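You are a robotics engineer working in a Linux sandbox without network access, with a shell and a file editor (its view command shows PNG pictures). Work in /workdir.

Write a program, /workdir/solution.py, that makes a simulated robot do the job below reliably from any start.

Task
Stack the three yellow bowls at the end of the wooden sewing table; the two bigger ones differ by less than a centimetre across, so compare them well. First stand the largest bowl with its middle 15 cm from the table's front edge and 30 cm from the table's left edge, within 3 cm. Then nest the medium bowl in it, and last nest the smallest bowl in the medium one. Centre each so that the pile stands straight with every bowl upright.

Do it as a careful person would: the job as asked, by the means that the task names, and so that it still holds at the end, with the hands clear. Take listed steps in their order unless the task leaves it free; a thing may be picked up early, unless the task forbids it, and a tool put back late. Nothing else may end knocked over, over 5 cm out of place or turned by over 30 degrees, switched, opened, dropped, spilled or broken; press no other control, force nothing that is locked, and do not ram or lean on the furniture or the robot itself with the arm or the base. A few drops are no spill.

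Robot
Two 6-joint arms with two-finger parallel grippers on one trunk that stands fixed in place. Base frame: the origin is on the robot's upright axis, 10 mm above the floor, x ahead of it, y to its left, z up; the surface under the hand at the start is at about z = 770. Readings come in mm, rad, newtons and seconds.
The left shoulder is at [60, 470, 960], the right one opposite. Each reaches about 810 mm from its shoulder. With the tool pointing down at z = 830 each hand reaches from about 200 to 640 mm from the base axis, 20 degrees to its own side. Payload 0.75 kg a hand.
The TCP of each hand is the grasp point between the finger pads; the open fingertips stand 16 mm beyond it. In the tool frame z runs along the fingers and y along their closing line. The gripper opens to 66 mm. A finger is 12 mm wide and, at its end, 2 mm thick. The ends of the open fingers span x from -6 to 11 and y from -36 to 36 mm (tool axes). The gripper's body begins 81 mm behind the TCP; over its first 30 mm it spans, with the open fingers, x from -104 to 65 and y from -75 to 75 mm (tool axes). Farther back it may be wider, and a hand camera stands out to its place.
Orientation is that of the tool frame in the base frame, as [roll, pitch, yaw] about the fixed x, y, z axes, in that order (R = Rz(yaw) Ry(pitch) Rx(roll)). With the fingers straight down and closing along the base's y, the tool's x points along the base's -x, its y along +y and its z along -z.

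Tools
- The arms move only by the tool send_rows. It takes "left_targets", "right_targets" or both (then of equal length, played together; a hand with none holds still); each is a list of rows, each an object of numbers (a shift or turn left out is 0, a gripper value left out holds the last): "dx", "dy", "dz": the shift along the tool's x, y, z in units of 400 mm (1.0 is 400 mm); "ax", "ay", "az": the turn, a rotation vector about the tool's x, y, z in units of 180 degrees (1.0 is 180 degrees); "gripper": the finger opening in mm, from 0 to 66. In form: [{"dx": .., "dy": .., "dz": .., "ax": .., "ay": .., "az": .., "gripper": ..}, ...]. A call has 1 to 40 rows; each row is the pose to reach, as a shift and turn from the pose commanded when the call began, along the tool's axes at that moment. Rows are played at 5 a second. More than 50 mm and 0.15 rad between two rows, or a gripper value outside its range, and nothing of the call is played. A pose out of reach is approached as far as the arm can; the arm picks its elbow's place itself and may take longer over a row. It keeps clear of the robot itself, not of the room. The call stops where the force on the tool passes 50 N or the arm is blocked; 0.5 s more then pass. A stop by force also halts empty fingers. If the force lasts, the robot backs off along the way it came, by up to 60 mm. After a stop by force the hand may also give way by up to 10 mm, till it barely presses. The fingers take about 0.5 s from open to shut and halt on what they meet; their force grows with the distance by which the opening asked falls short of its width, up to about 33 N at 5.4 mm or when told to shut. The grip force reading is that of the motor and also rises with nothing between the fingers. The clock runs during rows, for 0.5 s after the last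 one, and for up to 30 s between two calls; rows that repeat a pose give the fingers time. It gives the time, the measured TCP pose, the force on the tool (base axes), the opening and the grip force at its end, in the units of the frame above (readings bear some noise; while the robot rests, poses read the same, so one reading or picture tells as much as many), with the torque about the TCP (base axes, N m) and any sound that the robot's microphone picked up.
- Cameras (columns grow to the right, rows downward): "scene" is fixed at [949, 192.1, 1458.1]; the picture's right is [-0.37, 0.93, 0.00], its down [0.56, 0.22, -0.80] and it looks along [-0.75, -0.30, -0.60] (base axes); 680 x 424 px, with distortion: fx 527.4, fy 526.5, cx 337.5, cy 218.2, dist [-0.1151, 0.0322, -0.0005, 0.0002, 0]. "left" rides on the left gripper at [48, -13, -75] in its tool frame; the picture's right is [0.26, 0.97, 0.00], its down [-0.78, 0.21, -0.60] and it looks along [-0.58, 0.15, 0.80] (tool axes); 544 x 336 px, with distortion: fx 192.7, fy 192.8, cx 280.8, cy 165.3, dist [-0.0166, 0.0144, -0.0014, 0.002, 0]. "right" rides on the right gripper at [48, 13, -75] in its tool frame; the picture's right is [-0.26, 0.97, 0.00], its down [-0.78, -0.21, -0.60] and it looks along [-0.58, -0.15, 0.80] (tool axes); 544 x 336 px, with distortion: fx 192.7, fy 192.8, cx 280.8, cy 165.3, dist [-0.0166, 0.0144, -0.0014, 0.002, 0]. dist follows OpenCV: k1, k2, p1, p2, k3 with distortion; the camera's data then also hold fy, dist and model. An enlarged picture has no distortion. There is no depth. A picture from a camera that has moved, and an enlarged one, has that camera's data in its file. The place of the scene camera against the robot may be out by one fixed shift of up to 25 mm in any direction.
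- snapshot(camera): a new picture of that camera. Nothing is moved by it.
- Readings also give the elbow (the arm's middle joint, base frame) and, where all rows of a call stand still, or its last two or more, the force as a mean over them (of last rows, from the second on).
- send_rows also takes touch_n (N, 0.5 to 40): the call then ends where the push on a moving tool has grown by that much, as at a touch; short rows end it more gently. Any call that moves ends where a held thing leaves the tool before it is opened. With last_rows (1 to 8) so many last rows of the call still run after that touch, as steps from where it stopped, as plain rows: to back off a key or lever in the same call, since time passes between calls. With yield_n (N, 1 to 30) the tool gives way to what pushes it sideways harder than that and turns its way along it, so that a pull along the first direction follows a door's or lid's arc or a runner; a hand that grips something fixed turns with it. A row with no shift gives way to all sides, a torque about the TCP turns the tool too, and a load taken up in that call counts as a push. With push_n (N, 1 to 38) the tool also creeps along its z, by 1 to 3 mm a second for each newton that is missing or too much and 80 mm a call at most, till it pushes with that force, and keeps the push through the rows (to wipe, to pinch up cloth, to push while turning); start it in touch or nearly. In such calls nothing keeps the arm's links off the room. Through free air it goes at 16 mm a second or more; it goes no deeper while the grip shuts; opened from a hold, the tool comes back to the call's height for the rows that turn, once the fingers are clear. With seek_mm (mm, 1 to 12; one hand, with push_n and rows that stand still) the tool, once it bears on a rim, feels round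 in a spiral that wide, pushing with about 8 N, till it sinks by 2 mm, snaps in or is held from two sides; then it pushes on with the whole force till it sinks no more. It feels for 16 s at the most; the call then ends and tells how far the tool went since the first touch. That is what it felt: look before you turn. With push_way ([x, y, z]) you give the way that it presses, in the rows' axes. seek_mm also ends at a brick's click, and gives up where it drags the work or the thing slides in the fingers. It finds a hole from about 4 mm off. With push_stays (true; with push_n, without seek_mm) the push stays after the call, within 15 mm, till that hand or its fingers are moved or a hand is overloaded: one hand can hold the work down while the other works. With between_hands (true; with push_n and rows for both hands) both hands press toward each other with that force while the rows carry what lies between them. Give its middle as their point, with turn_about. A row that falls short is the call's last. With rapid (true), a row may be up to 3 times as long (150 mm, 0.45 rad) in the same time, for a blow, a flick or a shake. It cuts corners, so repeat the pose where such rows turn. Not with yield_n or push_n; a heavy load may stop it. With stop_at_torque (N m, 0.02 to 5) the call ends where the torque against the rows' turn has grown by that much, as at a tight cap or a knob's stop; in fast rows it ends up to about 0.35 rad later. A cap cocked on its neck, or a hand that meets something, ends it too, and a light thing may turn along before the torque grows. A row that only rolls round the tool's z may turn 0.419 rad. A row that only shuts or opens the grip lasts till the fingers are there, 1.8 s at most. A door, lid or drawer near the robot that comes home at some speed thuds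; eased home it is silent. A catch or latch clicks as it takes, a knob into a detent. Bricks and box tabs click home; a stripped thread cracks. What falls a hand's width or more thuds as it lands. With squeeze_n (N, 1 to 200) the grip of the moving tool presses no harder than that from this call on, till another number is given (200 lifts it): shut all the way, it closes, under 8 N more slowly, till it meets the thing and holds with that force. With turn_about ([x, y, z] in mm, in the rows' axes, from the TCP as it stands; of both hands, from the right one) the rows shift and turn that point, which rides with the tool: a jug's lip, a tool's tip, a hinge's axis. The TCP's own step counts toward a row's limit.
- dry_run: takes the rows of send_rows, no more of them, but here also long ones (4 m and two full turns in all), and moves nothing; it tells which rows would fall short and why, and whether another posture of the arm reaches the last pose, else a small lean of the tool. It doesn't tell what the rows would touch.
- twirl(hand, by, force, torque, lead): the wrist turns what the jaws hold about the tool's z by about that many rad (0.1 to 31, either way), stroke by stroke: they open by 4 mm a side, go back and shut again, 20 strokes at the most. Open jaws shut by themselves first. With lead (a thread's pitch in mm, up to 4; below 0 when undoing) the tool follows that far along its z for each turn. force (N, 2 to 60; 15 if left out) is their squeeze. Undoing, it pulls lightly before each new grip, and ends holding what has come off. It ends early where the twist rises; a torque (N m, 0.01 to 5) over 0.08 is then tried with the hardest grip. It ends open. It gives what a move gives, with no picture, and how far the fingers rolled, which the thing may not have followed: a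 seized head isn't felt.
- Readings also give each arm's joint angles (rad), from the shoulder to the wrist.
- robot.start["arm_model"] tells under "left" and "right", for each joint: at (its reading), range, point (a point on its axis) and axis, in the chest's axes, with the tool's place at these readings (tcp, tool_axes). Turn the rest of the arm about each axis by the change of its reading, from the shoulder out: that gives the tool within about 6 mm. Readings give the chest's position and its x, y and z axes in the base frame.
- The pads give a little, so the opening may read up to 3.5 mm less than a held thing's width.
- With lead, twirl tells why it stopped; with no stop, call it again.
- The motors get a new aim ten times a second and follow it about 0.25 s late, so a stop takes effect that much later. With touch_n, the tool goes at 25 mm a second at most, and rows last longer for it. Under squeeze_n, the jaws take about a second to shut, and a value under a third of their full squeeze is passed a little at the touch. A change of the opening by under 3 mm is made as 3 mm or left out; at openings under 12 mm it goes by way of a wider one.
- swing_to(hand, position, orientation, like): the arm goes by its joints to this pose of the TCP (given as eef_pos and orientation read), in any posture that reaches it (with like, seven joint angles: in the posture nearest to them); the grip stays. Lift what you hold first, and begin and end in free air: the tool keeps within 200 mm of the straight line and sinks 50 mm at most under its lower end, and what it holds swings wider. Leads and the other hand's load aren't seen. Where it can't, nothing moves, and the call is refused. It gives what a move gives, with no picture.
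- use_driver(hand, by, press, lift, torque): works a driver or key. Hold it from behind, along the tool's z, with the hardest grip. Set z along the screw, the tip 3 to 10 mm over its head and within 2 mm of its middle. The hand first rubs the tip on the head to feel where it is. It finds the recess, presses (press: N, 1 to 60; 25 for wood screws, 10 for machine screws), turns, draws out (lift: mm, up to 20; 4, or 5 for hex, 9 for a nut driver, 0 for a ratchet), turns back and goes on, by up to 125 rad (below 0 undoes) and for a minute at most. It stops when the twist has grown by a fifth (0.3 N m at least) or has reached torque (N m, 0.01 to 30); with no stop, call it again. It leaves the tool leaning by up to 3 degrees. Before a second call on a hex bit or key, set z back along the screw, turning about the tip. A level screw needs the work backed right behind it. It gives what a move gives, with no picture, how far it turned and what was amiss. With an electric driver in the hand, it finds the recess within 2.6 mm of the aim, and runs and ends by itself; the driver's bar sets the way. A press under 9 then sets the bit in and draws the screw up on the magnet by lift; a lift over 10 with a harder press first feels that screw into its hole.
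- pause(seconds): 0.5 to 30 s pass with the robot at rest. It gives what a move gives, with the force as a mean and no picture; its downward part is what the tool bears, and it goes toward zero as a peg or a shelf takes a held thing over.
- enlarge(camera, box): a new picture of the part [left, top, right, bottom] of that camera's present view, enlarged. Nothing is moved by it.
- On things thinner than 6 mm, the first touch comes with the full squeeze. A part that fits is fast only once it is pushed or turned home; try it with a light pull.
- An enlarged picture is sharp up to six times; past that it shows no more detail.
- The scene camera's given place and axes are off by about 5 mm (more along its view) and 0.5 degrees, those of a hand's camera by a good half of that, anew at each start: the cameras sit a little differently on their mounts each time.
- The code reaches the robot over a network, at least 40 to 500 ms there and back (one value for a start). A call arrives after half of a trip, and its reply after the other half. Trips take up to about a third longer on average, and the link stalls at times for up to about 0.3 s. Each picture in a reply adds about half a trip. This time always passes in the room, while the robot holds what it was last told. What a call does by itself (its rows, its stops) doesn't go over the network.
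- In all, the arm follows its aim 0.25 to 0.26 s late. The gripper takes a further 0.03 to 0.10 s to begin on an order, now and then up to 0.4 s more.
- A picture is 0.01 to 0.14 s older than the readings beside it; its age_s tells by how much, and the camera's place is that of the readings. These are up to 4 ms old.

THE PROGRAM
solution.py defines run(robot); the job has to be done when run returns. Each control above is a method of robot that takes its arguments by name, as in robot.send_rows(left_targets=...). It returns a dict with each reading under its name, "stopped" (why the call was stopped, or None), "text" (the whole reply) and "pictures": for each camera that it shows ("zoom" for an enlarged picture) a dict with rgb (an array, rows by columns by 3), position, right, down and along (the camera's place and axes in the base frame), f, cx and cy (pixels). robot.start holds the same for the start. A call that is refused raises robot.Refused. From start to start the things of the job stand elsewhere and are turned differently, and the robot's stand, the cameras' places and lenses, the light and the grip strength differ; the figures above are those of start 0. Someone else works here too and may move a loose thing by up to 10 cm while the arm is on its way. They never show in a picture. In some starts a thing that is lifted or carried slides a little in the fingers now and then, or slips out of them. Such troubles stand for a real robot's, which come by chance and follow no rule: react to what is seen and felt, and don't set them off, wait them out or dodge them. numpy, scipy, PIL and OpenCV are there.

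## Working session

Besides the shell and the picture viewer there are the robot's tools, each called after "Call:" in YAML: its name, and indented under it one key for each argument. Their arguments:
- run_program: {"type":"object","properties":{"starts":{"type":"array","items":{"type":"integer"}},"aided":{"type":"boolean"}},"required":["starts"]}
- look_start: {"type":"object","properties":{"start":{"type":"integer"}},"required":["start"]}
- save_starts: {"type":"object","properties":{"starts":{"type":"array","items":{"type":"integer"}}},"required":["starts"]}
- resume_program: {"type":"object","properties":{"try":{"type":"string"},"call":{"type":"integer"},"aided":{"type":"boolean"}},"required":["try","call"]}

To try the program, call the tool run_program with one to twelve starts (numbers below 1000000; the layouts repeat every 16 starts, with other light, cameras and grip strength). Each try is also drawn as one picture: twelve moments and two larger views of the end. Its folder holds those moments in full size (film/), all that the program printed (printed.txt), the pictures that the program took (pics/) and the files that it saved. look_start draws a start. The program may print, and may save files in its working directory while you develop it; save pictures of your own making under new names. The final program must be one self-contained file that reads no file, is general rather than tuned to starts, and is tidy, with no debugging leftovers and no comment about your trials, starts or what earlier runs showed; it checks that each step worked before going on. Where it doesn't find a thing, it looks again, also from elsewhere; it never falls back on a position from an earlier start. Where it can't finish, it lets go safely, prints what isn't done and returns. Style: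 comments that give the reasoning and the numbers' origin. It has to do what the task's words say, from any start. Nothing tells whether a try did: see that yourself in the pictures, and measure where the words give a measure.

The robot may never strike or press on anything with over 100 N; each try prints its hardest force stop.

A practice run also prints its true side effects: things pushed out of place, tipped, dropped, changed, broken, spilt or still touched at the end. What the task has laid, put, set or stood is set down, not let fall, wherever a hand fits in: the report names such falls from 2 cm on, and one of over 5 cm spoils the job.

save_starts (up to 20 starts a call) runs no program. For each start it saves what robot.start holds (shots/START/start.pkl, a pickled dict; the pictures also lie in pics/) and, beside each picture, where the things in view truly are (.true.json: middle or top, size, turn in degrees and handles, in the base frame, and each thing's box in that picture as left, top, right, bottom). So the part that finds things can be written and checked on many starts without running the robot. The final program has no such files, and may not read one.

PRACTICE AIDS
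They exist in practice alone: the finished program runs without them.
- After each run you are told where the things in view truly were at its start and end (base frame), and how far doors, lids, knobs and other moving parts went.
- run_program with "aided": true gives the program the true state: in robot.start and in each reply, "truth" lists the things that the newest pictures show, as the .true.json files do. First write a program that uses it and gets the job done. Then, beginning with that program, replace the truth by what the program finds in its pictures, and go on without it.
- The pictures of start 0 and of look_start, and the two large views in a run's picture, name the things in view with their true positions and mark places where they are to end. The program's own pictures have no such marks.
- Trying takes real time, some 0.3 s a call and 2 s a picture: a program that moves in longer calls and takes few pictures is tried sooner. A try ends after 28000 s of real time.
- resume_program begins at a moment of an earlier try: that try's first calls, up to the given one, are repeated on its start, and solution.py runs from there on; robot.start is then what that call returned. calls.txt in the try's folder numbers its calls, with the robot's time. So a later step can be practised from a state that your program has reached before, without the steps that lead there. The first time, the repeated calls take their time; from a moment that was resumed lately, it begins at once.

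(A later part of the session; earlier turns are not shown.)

```bash
cd /workdir/dev; cat fin.sh mk.sh; wc -l vis.py job.py; cat job.py
```

```text
cd /workdir/dev && cat vis.py job.py > ../solution.py && python3 -m py_compile ../solution.py && rm -rf ../__pycache__
awk 'length>120{print FILENAME": "FNR" too long"}' ../solution.py
python3 - <<'P'
import ast,re
s=open('/workdir/solution.py').read(); t=ast.parse(s)
names=[n.name for n in ast.walk(t) if isinstance(n,(ast.FunctionDef,ast.ClassDef))]+[n.id for n in ast.walk(t) if isinstance(n,ast.Name) and isinstance(n.ctx,ast.Store)]+[n.attr for n in ast.walk(t) if isinstance(n,ast.Attribute) and isinstance(n.ctx,ast.Store)]+[n.arg for n in ast.walk(t) if isinstance(n,ast.arg)]
used={n.id for n in ast.walk(t) if isinstance(n,ast.Name) and isinstance(n.ctx,ast.Load)}|{n.attr for n in ast.walk(t) if isinstance(n,ast.Attribute) and isinstance(n.ctx,ast.Load)}
print('unused',sorted(set(names)-used), len(s.split('\n')),'lines')
P
cd /workdir/dev && cat vis.py job.py wrap.py > ../solution.py && python3 -m py_compile ../solution.py && rm -rf ../__pycache__
  510 vis.py
  623 job.py
 1133 total


# -------------------------------------------------------------------------------------- moving

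class Arm:
    """One arm with its gripper and its camera."""

    # Friction holds the shoulder and the elbow this far short of their aim.
    SLACK = np.radians([0.95, 0.4])

    def __init__(self, robot, name):
        self.robot, self.name = robot, name
        self.side = 1 if name == "left" else -1
        model = robot.start["arm_model"][name]
        chain = np.array([model["point"][k] for k in (1, 3, 5)] + [model["tcp"]]) + robot.start["chest position"]
        self.shoulder = chain[0]
        self.upper, self.fore, self.hand = np.linalg.norm(np.diff(chain, axis=0), axis=1)
        self.slack = np.zeros(2)    # -1 to 1: the way that shoulder and elbow turned last
        self.skew = np.zeros(3)     # rotation vector from the tool as read to the true one, in the arm's plane
        self.wood = None            # the table's yellowness in this camera
        self.offset = np.zeros(3)   # from a place as the scene camera sees it to where this arm finds it
        self.load = None            # the bowl in the fingers, in tool axes
        self.origin = None          # where that bowl stood
        self.ceiling = 0.0          # the highest that it has been carried
        self.read(robot.start)

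    def read(self, reply):
        roll, pitch, yaw = reply[self.name + "_orientation"]
        self.read_axes = rotation([0, 0, yaw]) @ rotation([0, pitch, 0]) @ rotation([roll, 0, 0])
        self.position = np.array(reply[self.name + "_eef_pos"], float)
        self.opening = reply[self.name + "_grip_width"]

    def homeward(self, point):
        return unit(flat(self.shoulder - point))

    def plane(self, position):
        """Axes that swing with the arm. Its joints' errors do so too, however the hand is rolled."""
        return np.column_stack([self.homeward(position), np.cross(UP, self.homeward(position)), UP])

    def correction(self, position):
        return rotation(self.plane(position) @ self.skew)

    @property
    def axes(self):
        return self.correction(self.position) @ self.read_axes

    def chain(self, position, axes):
        """Shoulder, elbow, wrist and TCP for a pose of the tool."""
        wrist = position - self.hand * axes[:, 2]
        line = wrist - self.shoulder
        span = min(np.linalg.norm(line), self.upper + self.fore - 0.1)
        rise = np.arccos(np.clip((self.upper ** 2 + span ** 2 - self.fore ** 2) / (2 * self.upper * span), -1, 1))
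        elbow = self.shoulder + self.upper * rotation(rise * unit(np.cross(line, UP))) @ unit(line)
        return np.array([self.shoulder, elbow, wrist, position])

    def pitches(self, position, axes):
        """The angles of shoulder and elbow for a pose of the tool."""
        shoulder, elbow, wrist, _ = self.chain(position, axes)
        ahead = unit(flat(wrist - shoulder))
        upper, fore = (np.arctan2(link[2], link @ ahead) for link in (elbow - shoulder, wrist - elbow))
        return np.array([upper, fore - upper])

    def aim(self, position, axes):
        """The pose to ask for, so that the arm comes to rest at this one despite its friction."""
        shoulder, elbow, wrist, _ = self.chain(position, axes)
        hinge = unit(np.cross(wrist - shoulder, UP))
        for pivot, angle in zip((shoulder, elbow), self.slack * self.SLACK):
            turn = rotation(angle * hinge)
            position, axes = pivot + turn @ (position - pivot), turn @ axes
        return position, axes

    @staticmethod
    def row(origin, frame, position, axes):
        values = np.r_[frame.T @ (position - origin) / 400, rotation_vector(frame.T @ axes) / np.pi]
        return dict(zip(("dx", "dy", "dz", "ax", "ay", "az"), values.tolist()))

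    def move(self, position, axes=None, opening=None, step=25.0, dwell=1):
        """Go straight to a pose in rows of this many mm, and check the arrival and the load.

        A row of 25 mm or 0.1 rad stays within the robot's limits even where the slack changes sides.
        """
        shift = position - self.position
        turn = np.zeros(3) if axes is None else rotation_vector((self.correction(position) @ self.read_axes).T @ axes)
        count = min(int(max(np.linalg.norm(shift), 250 * np.linalg.norm(turn)) / step) + 1, 40 - dwell)
        origin, frame = self.aim(self.position, self.read_axes)
        before = self.pitches(self.position, self.read_axes)
        rows = []
        for share in np.arange(1, count + 1) / count:
            pose = self.position + share * shift, self.read_axes @ rotation(share * turn)
            after = self.pitches(*pose)
            self.slack = np.clip(self.slack + (after - before) / np.radians(0.1), -1, 1)
            before = after
            rows.append(self.row(origin, frame, *self.aim(*pose)))
        if opening is not None:
            rows = [dict(row, gripper=opening) for row in rows]
        reply = self.robot.send_rows(**{self.name + "_targets": rows + rows[-1:] * dwell})
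        self.read(reply)
        if reply["stopped"]:
            self.slack = np.zeros(2)
        if opening and self.opening > opening - 3:
            self.load = None
        if self.load and self.opening < 1.2:        # a wall reads 3 to 5 mm, empty fingers 0
            self.load = None
            raise Setback("the bowl is not in the fingers")
        if self.load:
            self.ceiling = max(self.ceiling, self.held().centre[2])
        if reply["stopped"] or np.linalg.norm(position - self.position) > 30:
            raise Setback(f"the {self.name} arm fell short ({reply['stopped'] or 'no reason given'})")

    def settle(self, position, axes, within, step=10.0):
        """Move, and correct up to twice, until the tool is so many mm and about a degree from the pose."""
        for _ in range(3):
            turn = np.linalg.norm(rotation_vector(self.axes.T @ axes))
            if np.linalg.norm(position - self.position) < within and turn < 0.02:
                return
            self.move(position, axes, step=step)

    def reaches(self, *poses):
        rows = [self.row(self.position, self.axes, *pose) for pose in poses]
        return "fall short" not in self.robot.dry_run(**{self.name + "_targets": rows})["text"]

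    def facing(self, outward, lean=LEAN, up=UP):
        """Tool axes with the fingers down, closing along outward, and the wrist leaning that way."""
        z = -np.cos(lean) * up - np.sin(lean) * outward
        y = self.side * (np.sin(lean) * up - np.cos(lean) * outward)
        return np.column_stack([np.cross(y, z), y, z])

    def pinch_pose(self, bowl, outward, depth):
        """The pose with the fingers astride the wall on that side, their tips so far below the rim."""
        outward = unit(outward - (outward @ bowl.axis) * bowl.axis)
        # The wrist can follow only about two thirds of a cocked bowl's tilt; the pads turn it the rest.
        axes = turn_onto(bowl.axis, bowl.axis + 0.6 * UP) @ self.facing(outward, LEAN, bowl.axis)
        return bowl.centre + bowl.radius * (1 - WALL / 2) * outward + (depth - TIP) * axes[:, 2], axes

    def pointing_pose(self, spot, distance):
        """A pose that points at a spot from this far, as steeply as the arm's reach allows; or None."""
        frames = [self.facing(self.homeward(spot), lean) for lean in LEAN + np.radians([0, 10, 20, 30])]
        return next(filter(self.reaches, ((spot - (distance + TIP) * axes[:, 2], axes) for axes in frames)), None)

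    def look(self, table=None):
        """A picture from the hand, with the fingers masked and the known skew allowed for.

        Given the table's height, the wood's colour is taken afresh; that needs some distance.
        """
        view = View(self.robot.snapshot(camera=self.name)["pictures"][self.name], self.wood)
        for side in (1, -1):
            for part in (FINGER, KNUCKLE):
                view.hide(self.position + ((part + [0, self.opening / 2, 0]) * [1, side, 1]) @ self.read_axes.T, 7)
        turn = self.correction(self.position)
        view.position, view.axes = self.position + turn @ (view.position - self.position), view.axes @ turn.T
        if table is not None:
            view.learn_wood(table)
            self.wood = view.wood
        return view

    def sight(self, guess, within):
        """The bowl as the hand sees it, which has to be within so many mm of the guess."""
        view = self.look()
        if within > 35 and not guess.askew:
            bowl = seek_bowl(view, guess)
        else:
            bowl = fit_bowl(view, guess, from_hand(view, guess, 7))
        if bowl.match < 0.5 or np.linalg.norm(bowl.centre - guess.centre) > within:
            raise Setback("the bowl is not where it was seen last")
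        return bowl

    def level_by(self, bowl):
        """A standing bowl is a spirit level: the tilt that it seems to have is the hand's own.

        One look is good to about 2 degrees only, so it counts little more than those before it.
        """
        turn = rotation(0.6 * rotation_vector(turn_onto(bowl.axis, UP)))
        self.skew = self.plane(self.position).T @ rotation_vector(turn @ self.correction(self.position))
        return Bowl(self.position + turn @ (bowl.centre - self.position), bowl.radius)

    def note_load(self, bowl):
        self.load = Bowl(self.axes.T @ (bowl.centre - self.position), bowl.radius, self.axes.T @ bowl.axis)

    def held(self):
        return Bowl(self.position + self.axes @ self.load.centre, self.load.radius, self.axes @ self.load.axis)

    def inspect_load(self, least_depth=-np.inf):
        """Measure how the bowl hangs in the fingers, whose tips have to be so far below its rim.

        Gives the picture, with that bowl masked.
        """
        view, before, radius = self.look(), self.held(), self.load.radius
        x, y, z = self.axes.T
        outward = -self.side * np.cos(LEAN) * y - np.sin(LEAN) * z
        axis = self.side * np.sin(LEAN) * y - np.cos(LEAN) * z
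        pads = self.position + 5 * z

        def fit(bowl):
            return fit_bowl(view, bowl, shifts(1.5 * x, 1.5 * y, 6 * z) + turns(bowl, pads, 2, [x, y, 3 * axis]))

        def merit(bowl):
            """A change has to be plain to see, or the rim of a bowl below might pass for the held one's."""
            return bowl.score - np.linalg.norm(bowl.centre - before.centre) / 250

        # The pads fix the wall, but it may have slid toward the tips, and its facets may swing it round
        # by up to 11 degrees. Held by no more than its brim, the bowl also droops.
        guesses = []
        for depth, droop in ((22, 0), (10, 0), (3, 12)):
            bowl = Bowl(self.position + (TIP - depth) * z - radius * (1 - WALL / 2) * outward, radius, axis)
            ways = [swing * axis + droop * np.cross(outward, axis) for swing in (-6, 6)]
            guesses += map(bowl.changed, turns(bowl, pads, 1, ways))
        bowl = fit(max(map(fit, guesses), key=merit))
        if bowl.match < 0.45:
            raise Setback("the bowl hangs askew in the fingers")
        self.note_load(bowl)
        if (self.load.centre - [0, 0, TIP]) @ self.load.axis < least_depth:
            raise Setback("the bowl has slid toward the fingertips")
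        view.hide(bowl.surface(), 6)
        return view

    def carrying_pose(self, centre, tilt=0.0):
        """The pose that brings the held bowl's rim there, the pinched side raised by tilt (rad)."""
        outward = self.homeward(centre)
        axes = self.facing(outward)
        axes = turn_onto(axes @ self.load.axis, UP - tilt * outward) @ axes
        # The bowl tilts about a point half a radius down, where its wall meets another bowl's.
        return centre - tilt * self.load.radius / 2 * outward - axes @ self.load.centre, axes

    def release(self):
        """Open a little and draw the fingers off along the wall."""
        self.move(self.position, opening=AJAR, dwell=4)
        self.move(self.position + 50 * unit(UP - self.axes[:, 2]), step=8)

    def put_back(self):
        """Set the held bowl down where it came from, going back as high as it came."""
        if apart(self.held().centre, self.origin) > 30:
            self.move(self.position + (self.ceiling - self.held().centre[2]) * UP, step=15)
            self.move(*self.carrying_pose(flat(self.origin) + self.ceiling * UP), step=20)
        self.move(self.position + (self.origin[2] - self.held().centre[2] - 3) * UP, step=8)
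        self.release()


# ------------------------------------------------------------------------------------- the job

class Job:
    """The steps of the job. Places are kept as the scene camera sees them."""

    def __init__(self, robot):
        self.robot = robot
        self.arms = [Arm(robot, "left"), Arm(robot, "right")]
        self.eye = np.array(robot.start["pictures"]["scene"]["position"], float)
        self.scene_shift = np.zeros(3)
        self.table = 780.0      # within a centimetre or so of the stated height; the survey measures it
        self.radii = self.goal = self.edges = None
        # Spots that the arms should not hide from the scene camera: at first, all the work area.
        self.watched = [np.array([x, y, self.table + 50]) for x in (320, 480) for y in (-220, 0, 200)]
        self.setbacks = []      # since the last step that went through
        self.undone = "the bowls are not found, and none is placed"

    @property
    def variation(self):
        """0, 1 or -1: a step that keeps failing is tried from one side and then from the other."""
        return (0, 0, 1, -1)[len(self.setbacks) % 4]

    def nearest_arm(self, bowl):
        return min(self.arms, key=lambda arm: apart(arm.shoulder, bowl.centre))

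    def park(self, arm, choice=0):
        """Take the arm to the best, second or third best of three places out of the scene camera's way."""
        axes = arm.facing(BACK, 0)
        places = [np.array([x, arm.side * y, self.table + 260]) for x, y in ((320, 440), (150, 230), (250, 640))]
< truncated lines 281-368 >
...> other.radius + 20 for other in known)

        def count():
            return sum(1 + bowl.holds for bowl in bowls)

        # An arm may hide a bowl, or part of one: look again with the arms elsewhere.
        bowls, doubts, examined = [], [], []
        for choice in range(3):
            if count() < 3:
                for arm in self.arms:
                    self.park(arm, choice)
                scene = self.scene_view()
                for bowl in sorted(find_bowls(scene, self.table), key=lambda bowl: apart(bowl.centre, self.eye)):
                    if new(bowl, bowls):
                        found, sure = self.close_up(scene, bowl, bowls)
                        (bowls if sure else doubts).extend(found)
        # The hands look at what is left in doubt, into the pile, and for what the scene camera can't see.
        doubts = sorted(doubts, key=lambda bowl: -bowl.match) + [bowl for bowl in bowls if bowl.holds]
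        lookouts = [(arm, y * arm.side) for y in (240, 400) for arm in self.arms]
        while count() < 3 and (doubts or lookouts):
            if not doubts:
                arm, y = lookouts.pop(0)
                found = find_bowls(self.overview(arm, 380, y), self.table)
                doubts = [bowl for bowl in found if bowl.match > 0.5 and new(bowl, bowls)]
                self.park(arm)
            elif new(doubt := doubts.pop(0), examined):
                examined.append(doubt)
                bowl = self.examine(doubt)
                if bowl and bowl.tipped:
                    return [bowl]
                if bowl and new(bowl, bowls):
                    bowls.append(bowl)
        if count() != 3:
            raise Setback(f"{count()} bowls are seen standing straight, not 3")
        return sorted(bowls, key=lambda bowl: (-bowl.holds, -bowl.radius))

    def survey(self, bowls):
        """Measure the table's height, the bowls' true sizes and the place for the pile."""
        bowls = sorted(bowls, key=lambda bowl: -bowl.centre[1])
        left, right = self.arms
        views = []
        # A near look by each hand ties the bowls to the arms and shows how that hand is tilted.
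        for arm, bowl in ((right, bowls[-1]), (left, bowls[0])):
            arm.move(*arm.pinch_pose(bowl, arm.homeward(bowl.centre), -130), WIDE)
            views.append(arm.look(self.table))
            seen = seek_bowl(views[-1], bowl)
            if seen.match > 0.6:
                arm.level_by(seen)
            self.park(right)
        # From over the table's left end, the left hand sees the corner and all bowls in one picture.
        x, y = min(bowl.centre[0] for bowl in bowls), bowls[0].centre[1] + 40 * self.variation
        views += [self.overview(left, x + 35, y + 30), self.overview(left, x + 5, y + 80)]
        if any(min(apart(bowl.centre, other.centre) for other in bowls) > 8 for bowl in self.take_stock()):
            raise Setback("a bowl was moved while it served as a landmark")

        matches = [match_bowls(view, bowls) for view in views]
        eye = self.eye + self.scene_shift
        scale, shift = reconcile(eye, views, matches)
        bowls = [Bowl(eye + shift + scale * (bowl.centre - eye), scale * bowl.radius) for bowl in bowls]
        self.scene_shift += shift
        self.table = bowls[0].centre[2] - HEIGHT * bowls[0].radius

        # It takes two bowls to tell how a hand's camera is turned. Each picture votes with the length
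        # of edge it shows, and those within 18 mm of the best-backed place are averaged.
        usable = [view for view, pairs in zip(views[2:], matches[2:]) if len(pairs) > 1] + [self.scene_view()]
        corners, edges, lengths = map(np.array, zip(*(find_corner(view, self.table, bowls) for view in usable)))
        goals = corners + FROM_FRONT * edges[:, 0] - FROM_LEFT * edges[:, 1]
        votes = (apart(goals[:, None], goals) < 18) * lengths
        best = np.argmax(votes.sum(1))
        if votes[best].sum() < 100:
            raise Setback("the table's corner can't be made out")
        self.goal, self.edges = np.average(goals, axis=0, weights=votes[best]), edges[best]
        self.radii = sorted((bowl.radius for bowl in bowls), reverse=True)
        self.watched = [bowl.middle for bowl in bowls] + [self.goal + 50 * UP]

    def choose_grip(self, bowl, others, depth):
        """The arm, and the side for it to pinch: toward its shoulder, as far as bowls and edges allow."""
        def cost(grip):
            arm, outward = grip
            if bowl.askew:      # only the high side of a cocked bowl is free, whichever arm reaches it
                return degrees_between(outward, aside @ -flat(bowl.axis))
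            position, axes = arm.pinch_pose(bowl, outward, depth)
            # The open outer finger and its knuckle reach 25 to 70 mm out from the wall.
            finger = position + np.outer([25, 70], outward)
            room = [apart(finger, other.centre).min() - other.radius - 15 for other in others]
            body = position + BODY @ axes.T
            room.append(np.maximum(body[:, 0] - DECK_FRONT, body[:, 2] - DECK_TOP).min())
            # A bowl held by its rim falls toward the fingers, so there should be table on that side.
            behind, leftward = self.edges @ (bowl.centre + 50 * outward - self.goal)
            brink = max(0, 65 - min(FROM_FRONT + behind, FROM_LEFT - leftward))
            return degrees_between(outward, aside @ arm.homeward(bowl.centre)) + 10 * max(0, 25 - min(room)) + 3 * brink

        aside = rotation(0.5 * self.variation * UP)
        arms = self.arms if bowl.askew else [self.nearest_arm(bowl)]
        grips = [(arm, rotation(angle * UP) @ BACK) for arm in arms for angle in np.radians(np.arange(-110, 111, 10))]
        for arm, outward in sorted(grips, key=cost):
            if arm.reaches(arm.pinch_pose(bowl, outward, depth - 110), arm.pinch_pose(bowl, outward, depth)):
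                return arm, outward
        raise Setback("the bowl is out of reach")

    def pick(self, target, others, depth, lift):
        """Pinch a bowl and lift it; gives the arm that holds it."""
        # Which way a bowl leans on the table is hard to tell, so it is taken as upright.
        bowl = target if target.sunk_in else Bowl(target.centre, target.radius)
        arm, outward = self.choose_grip(bowl, others, depth)
        # Come down along the wall, looking with the whole bowl in view, just over the rim and astride it.
        for back, step, within in ((120, 25, 45), (40, 15, 20), (0, 10, 12)):
            position, axes = arm.pinch_pose(bowl, outward, depth)
            arm.move(position - back * axes[:, 2], axes, APPROACH, step)
            seen = arm.sight(bowl, within)
            if back:
                bowl = seen if target.sunk_in else arm.level_by(seen)
            else:
                bowl = Bowl((seen.centre + bowl.centre) / 2, bowl.radius, bowl.axis)
        arm.settle(*arm.pinch_pose(bowl, outward, depth), within=3)
        if not target.askew:
            arm.offset = bowl.centre - target.centre
        arm.origin, arm.ceiling = bowl.centre, bowl.centre[2]
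        arm.note_load(bowl)
        arm.move(arm.position, opening=0, dwell=4)
        arm.move(arm.position + lift * UP, step=10)
        arm.inspect_load(least_depth=depth / 2)
        return arm

    @staticmethod
    def carry_low(arm, spot, others, lift):
        """Take the held bowl over a spot, no higher than it must go: should it slip, it hardly falls."""
        radius, start = arm.load.radius, arm.origin - arm.offset + lift * UP
        height = start[2]
        for other in others:
            # The bowl narrows downward: go so high that it passes each rim on the way by 15 mm.
            room = distance_to_segment(flat(other.centre), flat(start), flat(spot)) - other.radius - 15
            if room < radius:
                over = np.interp(room / radius, PROFILE[::-1, 0], -PROFILE[::-1, 1], left=HEIGHT + 0.2)
                height = max(height, other.centre[2] + over * radius)
        if height > start[2] + 3:
            arm.move(arm.position + (height - start[2]) * UP, step=15)
        arm.move(*arm.carrying_pose(flat(spot) + height * UP + arm.offset), step=20 if lift == LIFT else 6)

    def stand(self, bowl, spots, others):
        """Stand a bowl, with whatever is nested in it, on the first of these spots that is in reach."""
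        lift = SKIM if bowl.holds or apart(bowl.centre, spots[0]) < 40 else LIFT
        arm = self.pick(bowl, others, BRIM if bowl.holds == 2 else DEEP, lift)
        to_rim = arm.offset + HEIGHT * bowl.radius * UP
        spot = next((spot for spot in spots if arm.reaches(arm.carrying_pose(spot + to_rim))), spots[0])
        self.carry_low(arm, spot, others, lift)
        arm.inspect_load()
        arm.settle(*arm.carrying_pose(spot + to_rim + SKIM * UP), within=3)
        arm.move(*arm.carrying_pose(spot + to_rim - UP), step=5)
        arm.release()

    def clear_away(self, bowl, others):
        """Stand a bowl beside the place for the pile, with room for a finger between them."""
        def cost(spot):
            room = min(apart(spot, other.centre) - other.radius - bowl.radius for other in others)
            return apart(spot, bowl.centre) + 50 * max(0, 20 - room)

        spots = [self.goal + [x, y] @ self.edges for x in (0, -60) for y in (185, -185, -260, -335)]
        self.stand(bowl, sorted(spots, key=cost), others)

    def nest(self, bowl, pile, others):
        """Lower a bowl into the pile, steering by both rims in the same picture."""
        nested = pile.holds
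        arm = self.pick(bowl, others, SHALLOW, LIFT)
        # A bowl that slips from the pile's height rolls on toward the side it was held by. So it is
        # raised beside the pile and half behind it, where there is most table on that side.
        beside = (pile.radius + bowl.radius + 25) * np.array([0.55, 0.84 * arm.side]) @ self.edges
        self.carry_low(arm, pile.centre + beside, others, LIFT)
        arm.inspect_load(least_depth=BRIM)
        pile = Bowl(pile.centre + arm.offset, pile.radius)
        above = pile.centre + (HEIGHT * bowl.radius + 22 + 5 * nested) * UP     # the foot 22 mm over the top rim
        arm.move(arm.position + (above - arm.held().centre) * UP, step=20)
        arm.move(*arm.carrying_pose(above), step=20)
        seat = HEIGHT * (bowl.radius - pile.radius) + FLOORS[nested] * pile.radius
        # The walls leave 15 mm of play at 70 mm over the seat, and 6 mm at 35.
        for height, spread in ((70, 4), (35, 2)):
            seen = fit_bowl(arm.inspect_load(), pile, shifts(*np.diag([spread, spread, 2])))
            if seen.match < 0.45 or apart(seen.centre, pile.centre) > 20:
                raise Setback("the pile is not where it was seen last")
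            pile = seen
            arm.settle(*arm.carrying_pose(pile.centre + (seat + height) * UP), within=spread)
        # No finger fits between seated bowls, so the bowl slides down the last 10 mm by itself, with
        # the pinched side a little higher. The two big ones would wedge even a fingertip, and the
        # pile would come up with it, so that stays 4 mm over the large bowl's rim.
        position, axes = arm.carrying_pose(pile.centre + (seat + 10) * UP, np.radians(4))
        if not nested:
            position[2] = max(position[2], pile.centre[2] + TIP + 4)
        arm.settle(position, axes, within=2.5, step=5)
        arm.release()

    def set_upright(self, bowl):
        """Roll a bowl that lies on the table back onto its foot, by hooking the top of its rim."""
        if bowl.surface()[:, 2].min() > self.table + PERCH / 2 * bowl.radius:
            raise Setback("a bowl is wedged askew in another, and would drag that along")
        arm = self.nearest_arm(bowl)

        def beside_top(ahead, height):
            top = bowl.centre + bowl.radius * uphill(bowl.axis)
            pose = arm.pointing_pose(top + ahead * unit(flat(bowl.axis)) + height * UP, 0)
            if not pose:
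                raise Setback("the tipped bowl is out of reach")
            return pose

        for height, within in ((80, 35), (30, 20)):
            arm.move(*beside_top(35, height), AJAR)
            bowl = arm.sight(bowl, within)
        # By PROFILE, the weight comes over the foot after 0.6 radii.
        for point in ((35, 20), (35, -25), (-0.8 * bowl.radius, -25)):
            arm.move(*beside_top(*point), 0, step=6)

    def step(self):
        """Look at the table and do what is due next; gives True once nothing is."""
        bowls = self.take_stock()
        if bowls[0].tipped:
            self.undone = "a bowl lies on its side, and the pile is not finished"
            self.set_upright(bowls[0])
            raise Setback("a bowl was tipped")
        if self.goal is None:
            self.undone = "the place for the pile is not found, and no bowl is placed"
            return self.survey(bowls)

        pile, loose = bowls[0], bowls[1:]
        for bowl, radius in zip(bowls, self.radii[:1] + self.radii[1 + pile.holds:]):
            if abs(bowl.radius / radius - 1) > 0.08:
                raise Setback("the bowls on the table are not of the expected sizes")
            bowl.radius = radius

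        def besides(bowl):
            return [other for other in bowls if other is not bowl]

        miss = apart(pile.centre, self.goal)
        missing = ("no bowl is nested", "the small bowl is not nested", "all are nested")[pile.holds]
        self.undone = f"the large bowl was last seen {miss:.0f} mm from its place; {missing}"
        misplaced = miss > LEEWAY[pile.holds]
        for bowl in loose:
            if bowl.askew or misplaced and apart(bowl.centre, self.goal) < pile.radius + bowl.radius + 8:
                return self.clear_away(bowl, besides(bowl))
        if misplaced:
            return self.stand(pile, [self.goal], loose)
        if loose:
            return self.nest(loose[0], pile, besides(loose[0]))
        return True


def run(robot):
    job = Job(robot)
    troubles = (Setback, robot.Refused)
    # Five rounds do it: survey, three bowls and the last look. The rest are for setbacks.
    for _ in range(24):
        try:
            for arm in job.arms:
                if arm.load:
                    arm.put_back()
            if job.step():
                print("Done: the three bowls stand nested at their place.")
                return
            job.setbacks.clear()
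        except troubles as trouble:
            print(f"Setback: {trouble}.")
            job.setbacks.append(str(trouble))
            if job.setbacks.count(str(trouble)) == 5:     # no longer chance; trying on won't mend it
                break
    for arm in job.arms:
        try:
            if arm.load:
                arm.put_back()
            job.park(arm)
        except troubles as trouble:
            print(f"The {arm.name} hand is not clear: {trouble}.")
    print(f"Not done: {job.undone}.")
```

```bash
cd /workdir/dev; sed -n 276,372p job.py
```

```text
        rise = self.table + 210 - arm.position[2]
        if rise > 15:
            arm.move(arm.position + rise * (UP + 0.3 * arm.homeward(arm.position)), step=15)
        if np.linalg.norm(place - arm.position) > 30 or degrees_between(arm.axes[:, 1], axes[:, 1]) > 20:
            arm.move(place, axes, WIDE)

    def scene_view(self):
        view = View(self.robot.snapshot(camera="scene")["pictures"]["scene"])
        view.position += self.scene_shift
        view.learn_wood(self.table)
        return view

    def close_up(self, scene, bowl, others):
        """A bowl as measured in an enlarged picture, with any that is cocked in it, and whether that is sure.

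        The picture tells radii a few tenths of a millimetre apart.
        """
        pixels = scene.project(bowl.surface())
        half = min(0.85 * np.ptp(pixels, axis=0).max() / scene.size[1], 0.5) * scene.size
        middle = np.clip((pixels.max(0) + pixels.min(0)) / 2, half, scene.size - half)
        box = np.r_[middle - half, middle + half].astype(int).tolist()
        view = View(self.robot.enlarge(camera="scene", box=box)["pictures"]["zoom"], scene.wood)
        view.position += self.scene_shift
        for other in others:
            if apart(other.centre, self.eye) < apart(bowl.centre, self.eye):
                view.hide(other.surface(), 8)
        # Close in from outside, since the inner rims of a pile look much like an outline, too.
        bowl = bowl.changed(on_table(bowl, 0.1)[2])
        for _ in range(2):
            bowl = fit_bowl(view, bowl, on_table(bowl, 0.04))
        bowl.holds, straight = count_nested(view, bowl, self.radii[2]) if self.radii else (0, True)
        if self.radii and apart(bowl.centre, self.goal) < 100 and bowl.holds < 2 and bowl.match > 0.65:
            if cocked := find_cocked(view, bowl, *self.radii[:2]):
                return [cocked.sunk_in, cocked], True
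        # From aslant, a bowl on its side can pass for a standing one: every other setback raises the bar.
        least_match = (0.8, 0.93, 0.8, 1.0)[len(self.setbacks) % 4]
        return [bowl], straight and bowl.match > least_match and bowl.seen > 0.5

    def overview(self, arm, x, y):
        """A picture from high up, looking between the open fingers along the table toward the other arm."""
        axes = arm.facing(BACK, 0, unit([0, -0.1 * arm.side, 1]))
        arm.move(np.array([x, y, self.table + 370]), axes, WIDE)
        return arm.look(self.table)

    def examine(self, doubt):
        """Look down on what may be a bowl; gives it, standing or tipped, or None."""
        arm = self.nearest_arm(doubt)
        pose = arm.pointing_pose(doubt.centre, 150 + 20 * self.variation)
        if not pose:
            return None
        arm.move(*pose, WIDE)
        view = arm.look(self.table)
        self.park(arm)
        patches = [patch for patch in round_patches(view, self.table) if apart(patch.centre, doubt.centre) < 70]
        foot = flat((patches + [doubt])[0].centre) + self.table * UP
        # A hand can't tell the two big bowls apart. With a size between theirs, the other one decides.
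        sizes = [np.mean(self.radii[:2]), self.radii[2]] if self.radii else [doubt.radius]
        # Whether it stands, leans or lies on the table, the middle of its round belly is 0.8 radii up.
        attitudes = [(UP, 0.8)] + [(tilted(way, degrees), height) for way in doubt.spokes(12)
                                   for degrees, height in ((24, 0.8), (TIPPED, 0.8), (TIPPED, 0.8 + PERCH))]
        fits = guesses = [Bowl(foot + size * (height * UP + (HEIGHT - 0.8) * axis), size, axis)
                          for size in sizes for axis, height in attitudes]
        for spread in (12, 5):
            fits = [fit_bowl(view, fit, from_hand(view, fit, spread)) for fit in fits]
        # A wrong size fits as well, but at a wrong height. In a near tie, the bowl stands.
        merits = [fit.score - abs(fit.centre - guess.centre)[2] / 400 - 0.04 * fit.askew
                  for fit, guess in zip(fits, guesses)]
        bowl = fits[np.argmax(merits)]
        if bowl.match < 0.75 or bowl.seen < 0.5 or patterned(view, bowl):
            return None
        # Of a standing bowl, the scene camera has the better measure, if it got the size right.
        if not bowl.askew and doubt.match > 0.55 and abs(doubt.radius / bowl.radius - 1) < 0.07:
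            bowl.centre, bowl.holds = doubt.centre, doubt.holds
        return bowl

    def take_stock(self):
        """The bowls on the table, the pile or else the largest first; or one that is tipped, alone."""
        def new(bowl, known):
            return all(apart(bowl.centre, other.centre) > other.radius + 20 for other in known)

        def count():
            return sum(1 + bowl.holds for bowl in bowls)

        # An arm may hide a bowl, or part of one: look again with the arms elsewhere.
        bowls, doubts, examined = [], [], []
        for choice in range(3):
            if count() < 3:
                for arm in self.arms:
                    self.park(arm, choice)
                scene = self.scene_view()
                for bowl in sorted(find_bowls(scene, self.table), key=lambda bowl: apart(bowl.centre, self.eye)):
                    if new(bowl, bowls):
                        found, sure = self.close_up(scene, bowl, bowls)
                        (bowls if sure else doubts).extend(found)
        # The hands look at what is left in doubt, into the pile, and for what the scene camera can't see.
        doubts = sorted(doubts, key=lambda bowl: -bowl.match) + [bowl for bowl in bowls if bowl.holds]
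        lookouts = [(arm, y * arm.side) for y in (240, 400) for arm in self.arms]
```

```bash
cd /workdir/dev; sed -n 1,260p vis.py
```

```text
"""Stand the largest of three bowls at a given place on the table and nest the other two in it.

Seeing: the bowls share one shape, so the outline of that shape is fitted to the pictures. The
scene camera compares their sizes, hand and scene cameras together find the table's corner, and the
hand cameras steer the last centimetres, since the arms' own readings are some millimetres out.

Handling: the bowls are wider than the gripper opens, so each is pinched by its wall.

Every step starts from a fresh look at the table and does whatever is due next. That look is also
the check of the step before, and it deals with a bowl that has been moved or has slipped.

Lengths are in mm, and in the base frame unless said otherwise.
"""
import cv2
import numpy as np
from scipy.ndimage import gaussian_filter1d, maximum_filter1d
from scipy.optimize import least_squares

UP, BACK = np.array([0.0, 0.0, 1.0]), np.array([-1.0, 0.0, 0.0])

# The task's place for the pile, from the table's front and left edges.
FROM_FRONT, FROM_LEFT = 150.0, 300.0
# How far off a pile of one, two and three bowls may stand before it is set right. The task allows
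# 30 mm; a good 10 are kept for the error of the place itself, and each nesting may nudge it by 4.
LEEWAY = (10.0, 14.0, 18.0)

# The bowls' silhouette from rim to foot, as (radius, height), in rim radii. Sizes are measured.
PROFILE = np.array([(1.0, 0.0), (0.962, -0.15), (0.925, -0.37), (0.873, -0.60), (0.753, -0.84),
                    (0.553, -1.02), (0.413, -1.10), (0.41, -1.18)])
HEIGHT = -PROFILE[-1, 1]
WALL = 0.045                # thickness at the rim, in rim radii
LEAN = np.radians(14)       # of the wall below the rim: the first stretch of PROFILE
TIPPED = 54.0               # tilt of a bowl that lies on its belly and the edge of its foot, in degrees
PERCH = 0.55                # how much higher it lies when it is cocked in a bigger bowl, in rim radii
FLOORS = (0.13, 0.195)      # foot of the nested medium and small bowl over the table, in large radii

# The gripper in tool axes. The fingertips stand TIP beyond the TCP; FINGER and KNUCKLE are hulls
# round one shut finger, as the hand's camera shows it.
TIP = 16.0
FINGER = np.array([(6, 0, 16), (6, 2, 16), (-6, 0, 16), (22, 15, -35), (-19, 0, -50), (22, 0, -50)])
KNUCKLE = np.array([(21, 5, -38), (21, 36, -38), (28, 5, -52), (28, 38, -52), (-30, 5, -60), (0, 70, -70)])
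BODY = np.array([(-104, 0, -81), (-35, 75, -81), (35, 75, -81), (-35, -75, -81), (35, -75, -81)])
DECK_FRONT, DECK_TOP = 180.0, 890.0     # the plate that carries the arms

# Finger openings: all the way; 20 mm of play on either side of a wall; just clear of a wall.
WIDE, APPROACH, AJAR = 66.0, 44.0, 16.0
# How far below the rim the fingertips pinch: as deep as the wall is straight; less for a bowl that
# goes into another, where the outer finger is in the way; on the full pile, above the small rim.
DEEP, SHALLOW, BRIM = 26.0, 19.0, 8.0
# Carrying heights: clear of flat things on the table; just off the table, for a short way.
LIFT, SKIM = 30.0, 8.0


class Setback(Exception):
    """A step did not go as planned; the job goes on from a fresh look."""


# ------------------------------------------------------------------------------------ geometry

def unit(v):
    v = np.asarray(v, float)
    return v / (np.linalg.norm(v, axis=-1, keepdims=True) + 1e-12)


def flat(v):
    return np.asarray(v, float) * [1, 1, 0]


def apart(a, b):
    """Distance as seen from above."""
    return np.linalg.norm(flat(a - b), axis=-1)


def distance_to_segment(points, a, b):
    share = np.clip((points - a) @ (b - a) / ((b - a) @ (b - a) + 1e-9), 0, 1)
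    return np.linalg.norm(points - a - np.multiply.outer(share, b - a), axis=-1)


def rotation(vector):
    return cv2.Rodrigues(np.asarray(vector, float))[0]


def rotation_vector(matrix):
    return cv2.Rodrigues(np.ascontiguousarray(matrix))[0].ravel()


def degrees_between(a, b):
    return np.degrees(np.arccos(np.clip(unit(a) @ unit(b), -1, 1)))


def turn_onto(a, b):
    """The least rotation that takes direction a to direction b."""
    return rotation(unit(np.cross(a, b)) * np.radians(degrees_between(a, b)))


def tilted(way, degrees):
    return np.cos(np.radians(degrees)) * UP + np.sin(np.radians(degrees)) * way


def uphill(axis):
    """The steepest way up in the plane at right angles to the axis."""
    return unit(UP - axis[2] * axis)


def square_to(axis):
    """Two unit vectors at right angles to the axis and to each other."""
    a = unit(np.cross(axis, [1, 0, 0] if abs(axis[0]) < 0.8 else [0, 1, 0]))
    return a, np.cross(axis, a)


class Bowl:
    """A bowl, given by the middle and the radius of its rim and by the way its mouth faces."""

    def __init__(self, centre, radius, axis=UP, sunk_in=None):
        self.centre, self.radius, self.axis = np.array(centre, float), float(radius), unit(axis)
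        self.holds = 0              # how many bowls are nested in it
        self.sunk_in = sunk_in      # the bowl in which it is cocked, and which hides its lower part
        # Of a bowl fitted to a picture: the share of its outline in view, the share of that which
        # lies on an edge, and the fit's merit, by which rival fits are compared.
        self.seen = self.match = self.score = 0.0

    @property
    def middle(self):
        return self.centre - HEIGHT / 2 * self.radius * self.axis

    @property
    def askew(self):
        """Tilted by more than a camera's error accounts for."""
        return degrees_between(self.axis, UP) > 12

    @property
    def tipped(self):
        """Tilted past the balance on its foot."""
        return degrees_between(self.axis, UP) > 38

    def spokes(self, count):
        a, b = square_to(self.axis)
        angles = np.arange(count)[:, None] * 2 * np.pi / count
        return np.cos(angles) * a + np.sin(angles) * b

    def surface(self):
        rings = PROFILE[:, 0, None, None] * self.spokes(48) + PROFILE[:, 1, None, None] * self.axis
        return self.centre + self.radius * rings.reshape(-1, 3)

    def changed(self, change):
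        """The bowl after a change: shift (3 numbers), rotation vector (3) and relative growth (1)."""
        axis = rotation(change[3:6]) @ self.axis
        return Bowl(self.centre + change[:3], self.radius * (1 + change[6]), axis, self.sunk_in)


# A fit may vary a bowl along "freedoms": changes, each as large as one standard deviation.

def shifts(*vectors):
    return [np.r_[v, 0, 0, 0, 0] for v in vectors]


def turns(bowl, pivot, degrees, axes=np.eye(3)):
    return [np.r_[np.cross(w, bowl.centre - pivot), w, 0] for w in np.radians(degrees) * np.asarray(axes)]


def on_table(bowl, growth):
    """A bowl that stands on the table may slide, and grow upward by this share."""
    return shifts([10, 0, 0], [0, 10, 0]) + [growth * np.r_[0, 0, HEIGHT * bowl.radius, 0, 0, 0, 1]]


def from_hand(view, bowl, spread):
    """A hand's camera is some mm and about 3 degrees from where it is read; the bowl seems as far out."""
    freedoms = shifts(*spread * np.eye(3)) + turns(bowl, view.position, 3)
    if bowl.askew:
        freedoms += turns(bowl, bowl.middle, 10, [UP])
    return freedoms


# -------------------------------------------------------------------------------------- seeing

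class View:
    """A picture with its camera. Colours are logarithms, so that shade leaves "yellow" unchanged."""

    def __init__(self, picture, wood=None):
        self.position = np.array(picture["position"], float)
        self.axes = np.array([picture[k] for k in ("right", "down", "along")], float)
        self.focal = np.array([picture["f"], picture.get("fy", picture["f"])])
        self.middle = np.array([picture["cx"], picture["cy"]])
        self.distortion = picture.get("dist", np.zeros(5))
        colour = np.log(cv2.GaussianBlur(np.float32(picture["rgb"]), (0, 0), 0.7) + 12)
        light = 0.25 * colour[..., 0] + 0.75 * colour[..., 1]
        self.maps = np.dstack([light - colour[..., 2], light, np.ones_like(light)])
        self.size = np.array(light.shape[::-1])
        self.wood, self.wood_light = wood, None

    def project(self, points):
        local = (np.asarray(points, float) - self.position) @ self.axes.T
        depth = np.maximum(local[..., 2], 1.0)
        x, y = local[..., 0] / depth, local[..., 1] / depth
        k1, k2, p1, p2, k3 = self.distortion
        # The limits keep points far outside the picture from folding back into it.
        r2 = np.minimum(x * x + y * y, 4.0)
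        radial = 1 + r2 * (k1 + r2 * (k2 + r2 * k3)) + 2 * np.clip(p1 * y + p2 * x, -0.02, 0.02)
        return np.stack([x * radial + p2 * r2, y * radial + p1 * r2], -1) * self.focal + self.middle

    def sample(self, points):
        """Yellowness, brightness and visibility at a two-dimensional array of points in the room."""
        pixels = np.float32(np.clip(self.project(points), -1e4, 1e4))
        values = cv2.remap(self.maps, pixels, None, cv2.INTER_LINEAR)
        return values[..., 0], values[..., 1], values[..., 2] > 0.99

    def learn_wood(self, table):
        """Take the table's colour, against the camera's cast, from the stretch within the arms' reach."""
        grid = np.stack(np.meshgrid(np.arange(320, 620, 15.0), np.arange(-500, 220, 15.0), [table]), -1)
        yellow, light, seen = self.sample(grid[:, :, 0])
        if not seen.any():
            raise Setback("the table is not in view")
        bright = seen & (light > np.median(light[seen]) - 0.3)      # leaves out arms and shadows
        self.wood, self.wood_light = np.percentile(yellow[bright], 40), np.median(light[bright])

    def hide(self, points, margin):
        """Count what lies behind the hull of these points, and so many pixels round it, as unseen."""
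        hull = cv2.convexHull(np.int32(np.clip(self.project(points), -1e4, 1e4)))
        seen = self.maps[..., 2].copy()
        cv2.fillConvexPoly(seen, hull, 0)
        cv2.polylines(seen, [hull], True, 0, 2 * margin)
        self.maps = np.dstack([self.maps[..., :2], seen])


def outline(bowl, eye, count=72):
    """Evenly spaced points of the bowl's silhouette as seen from the eye, and their outward normals."""
    sight = unit(bowl.centre - eye)
    surface = bowl.surface()
    rays = surface - eye
    image = rays @ np.transpose(square_to(sight)) / np.maximum(rays @ sight, 1.0)[:, None]
    hull = cv2.convexHull(np.float32(image), returnPoints=False).ravel()
    loop = surface[np.append(hull, hull[0])]
    lengths = np.linalg.norm(np.cross(np.diff(loop, axis=0), unit(loop[1:] - eye)), axis=1)
    way = np.append(0, np.cumsum(lengths))
    marks = (np.arange(count) + 0.5) * way[-1] / count
    side = np.searchsorted(way, marks) - 1
    points = np.stack([np.interp(marks, way, loop[:, k]) for k in range(3)], 1)
    normals = unit(np.cross(loop[side] - eye, loop[side + 1] - eye))
    return points, normals * np.sign(normals @ (eye - surface.mean(0)))[:, None]


def near_rim(bowl, eye, count=72):
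    """The stretch of rim that crosses the silhouette: points, normals and the rim's apparent width."""
    spokes = bowl.spokes(count)
    points = bowl.centre + bowl.radius * (1 - WALL / 2) * spokes
    back = unit(eye - points)
    keep = ((back * (spokes - np.tan(LEAN) * bowl.axis)).sum(1) > 0.1) & (back @ bowl.axis > 0.1)
    normals = unit(np.cross(np.cross(bowl.axis, spokes), back))
    return points[keep], normals[keep], (normals * spokes).sum(1)[keep] * WALL * bowl.radius


def evidence(view, bowl, offsets):
    """How much (0 to 1) the picture looks like a bowl's edge at these offsets across its outline.

    Gives the outline's points and normals, and that strength and the visibility for each offset.
    """
    def across(points, normals, shift):
        return view.sample(points[:, None] + (offsets + shift[:, None])[..., None] * normals[:, None])

    def pixel(points):
```

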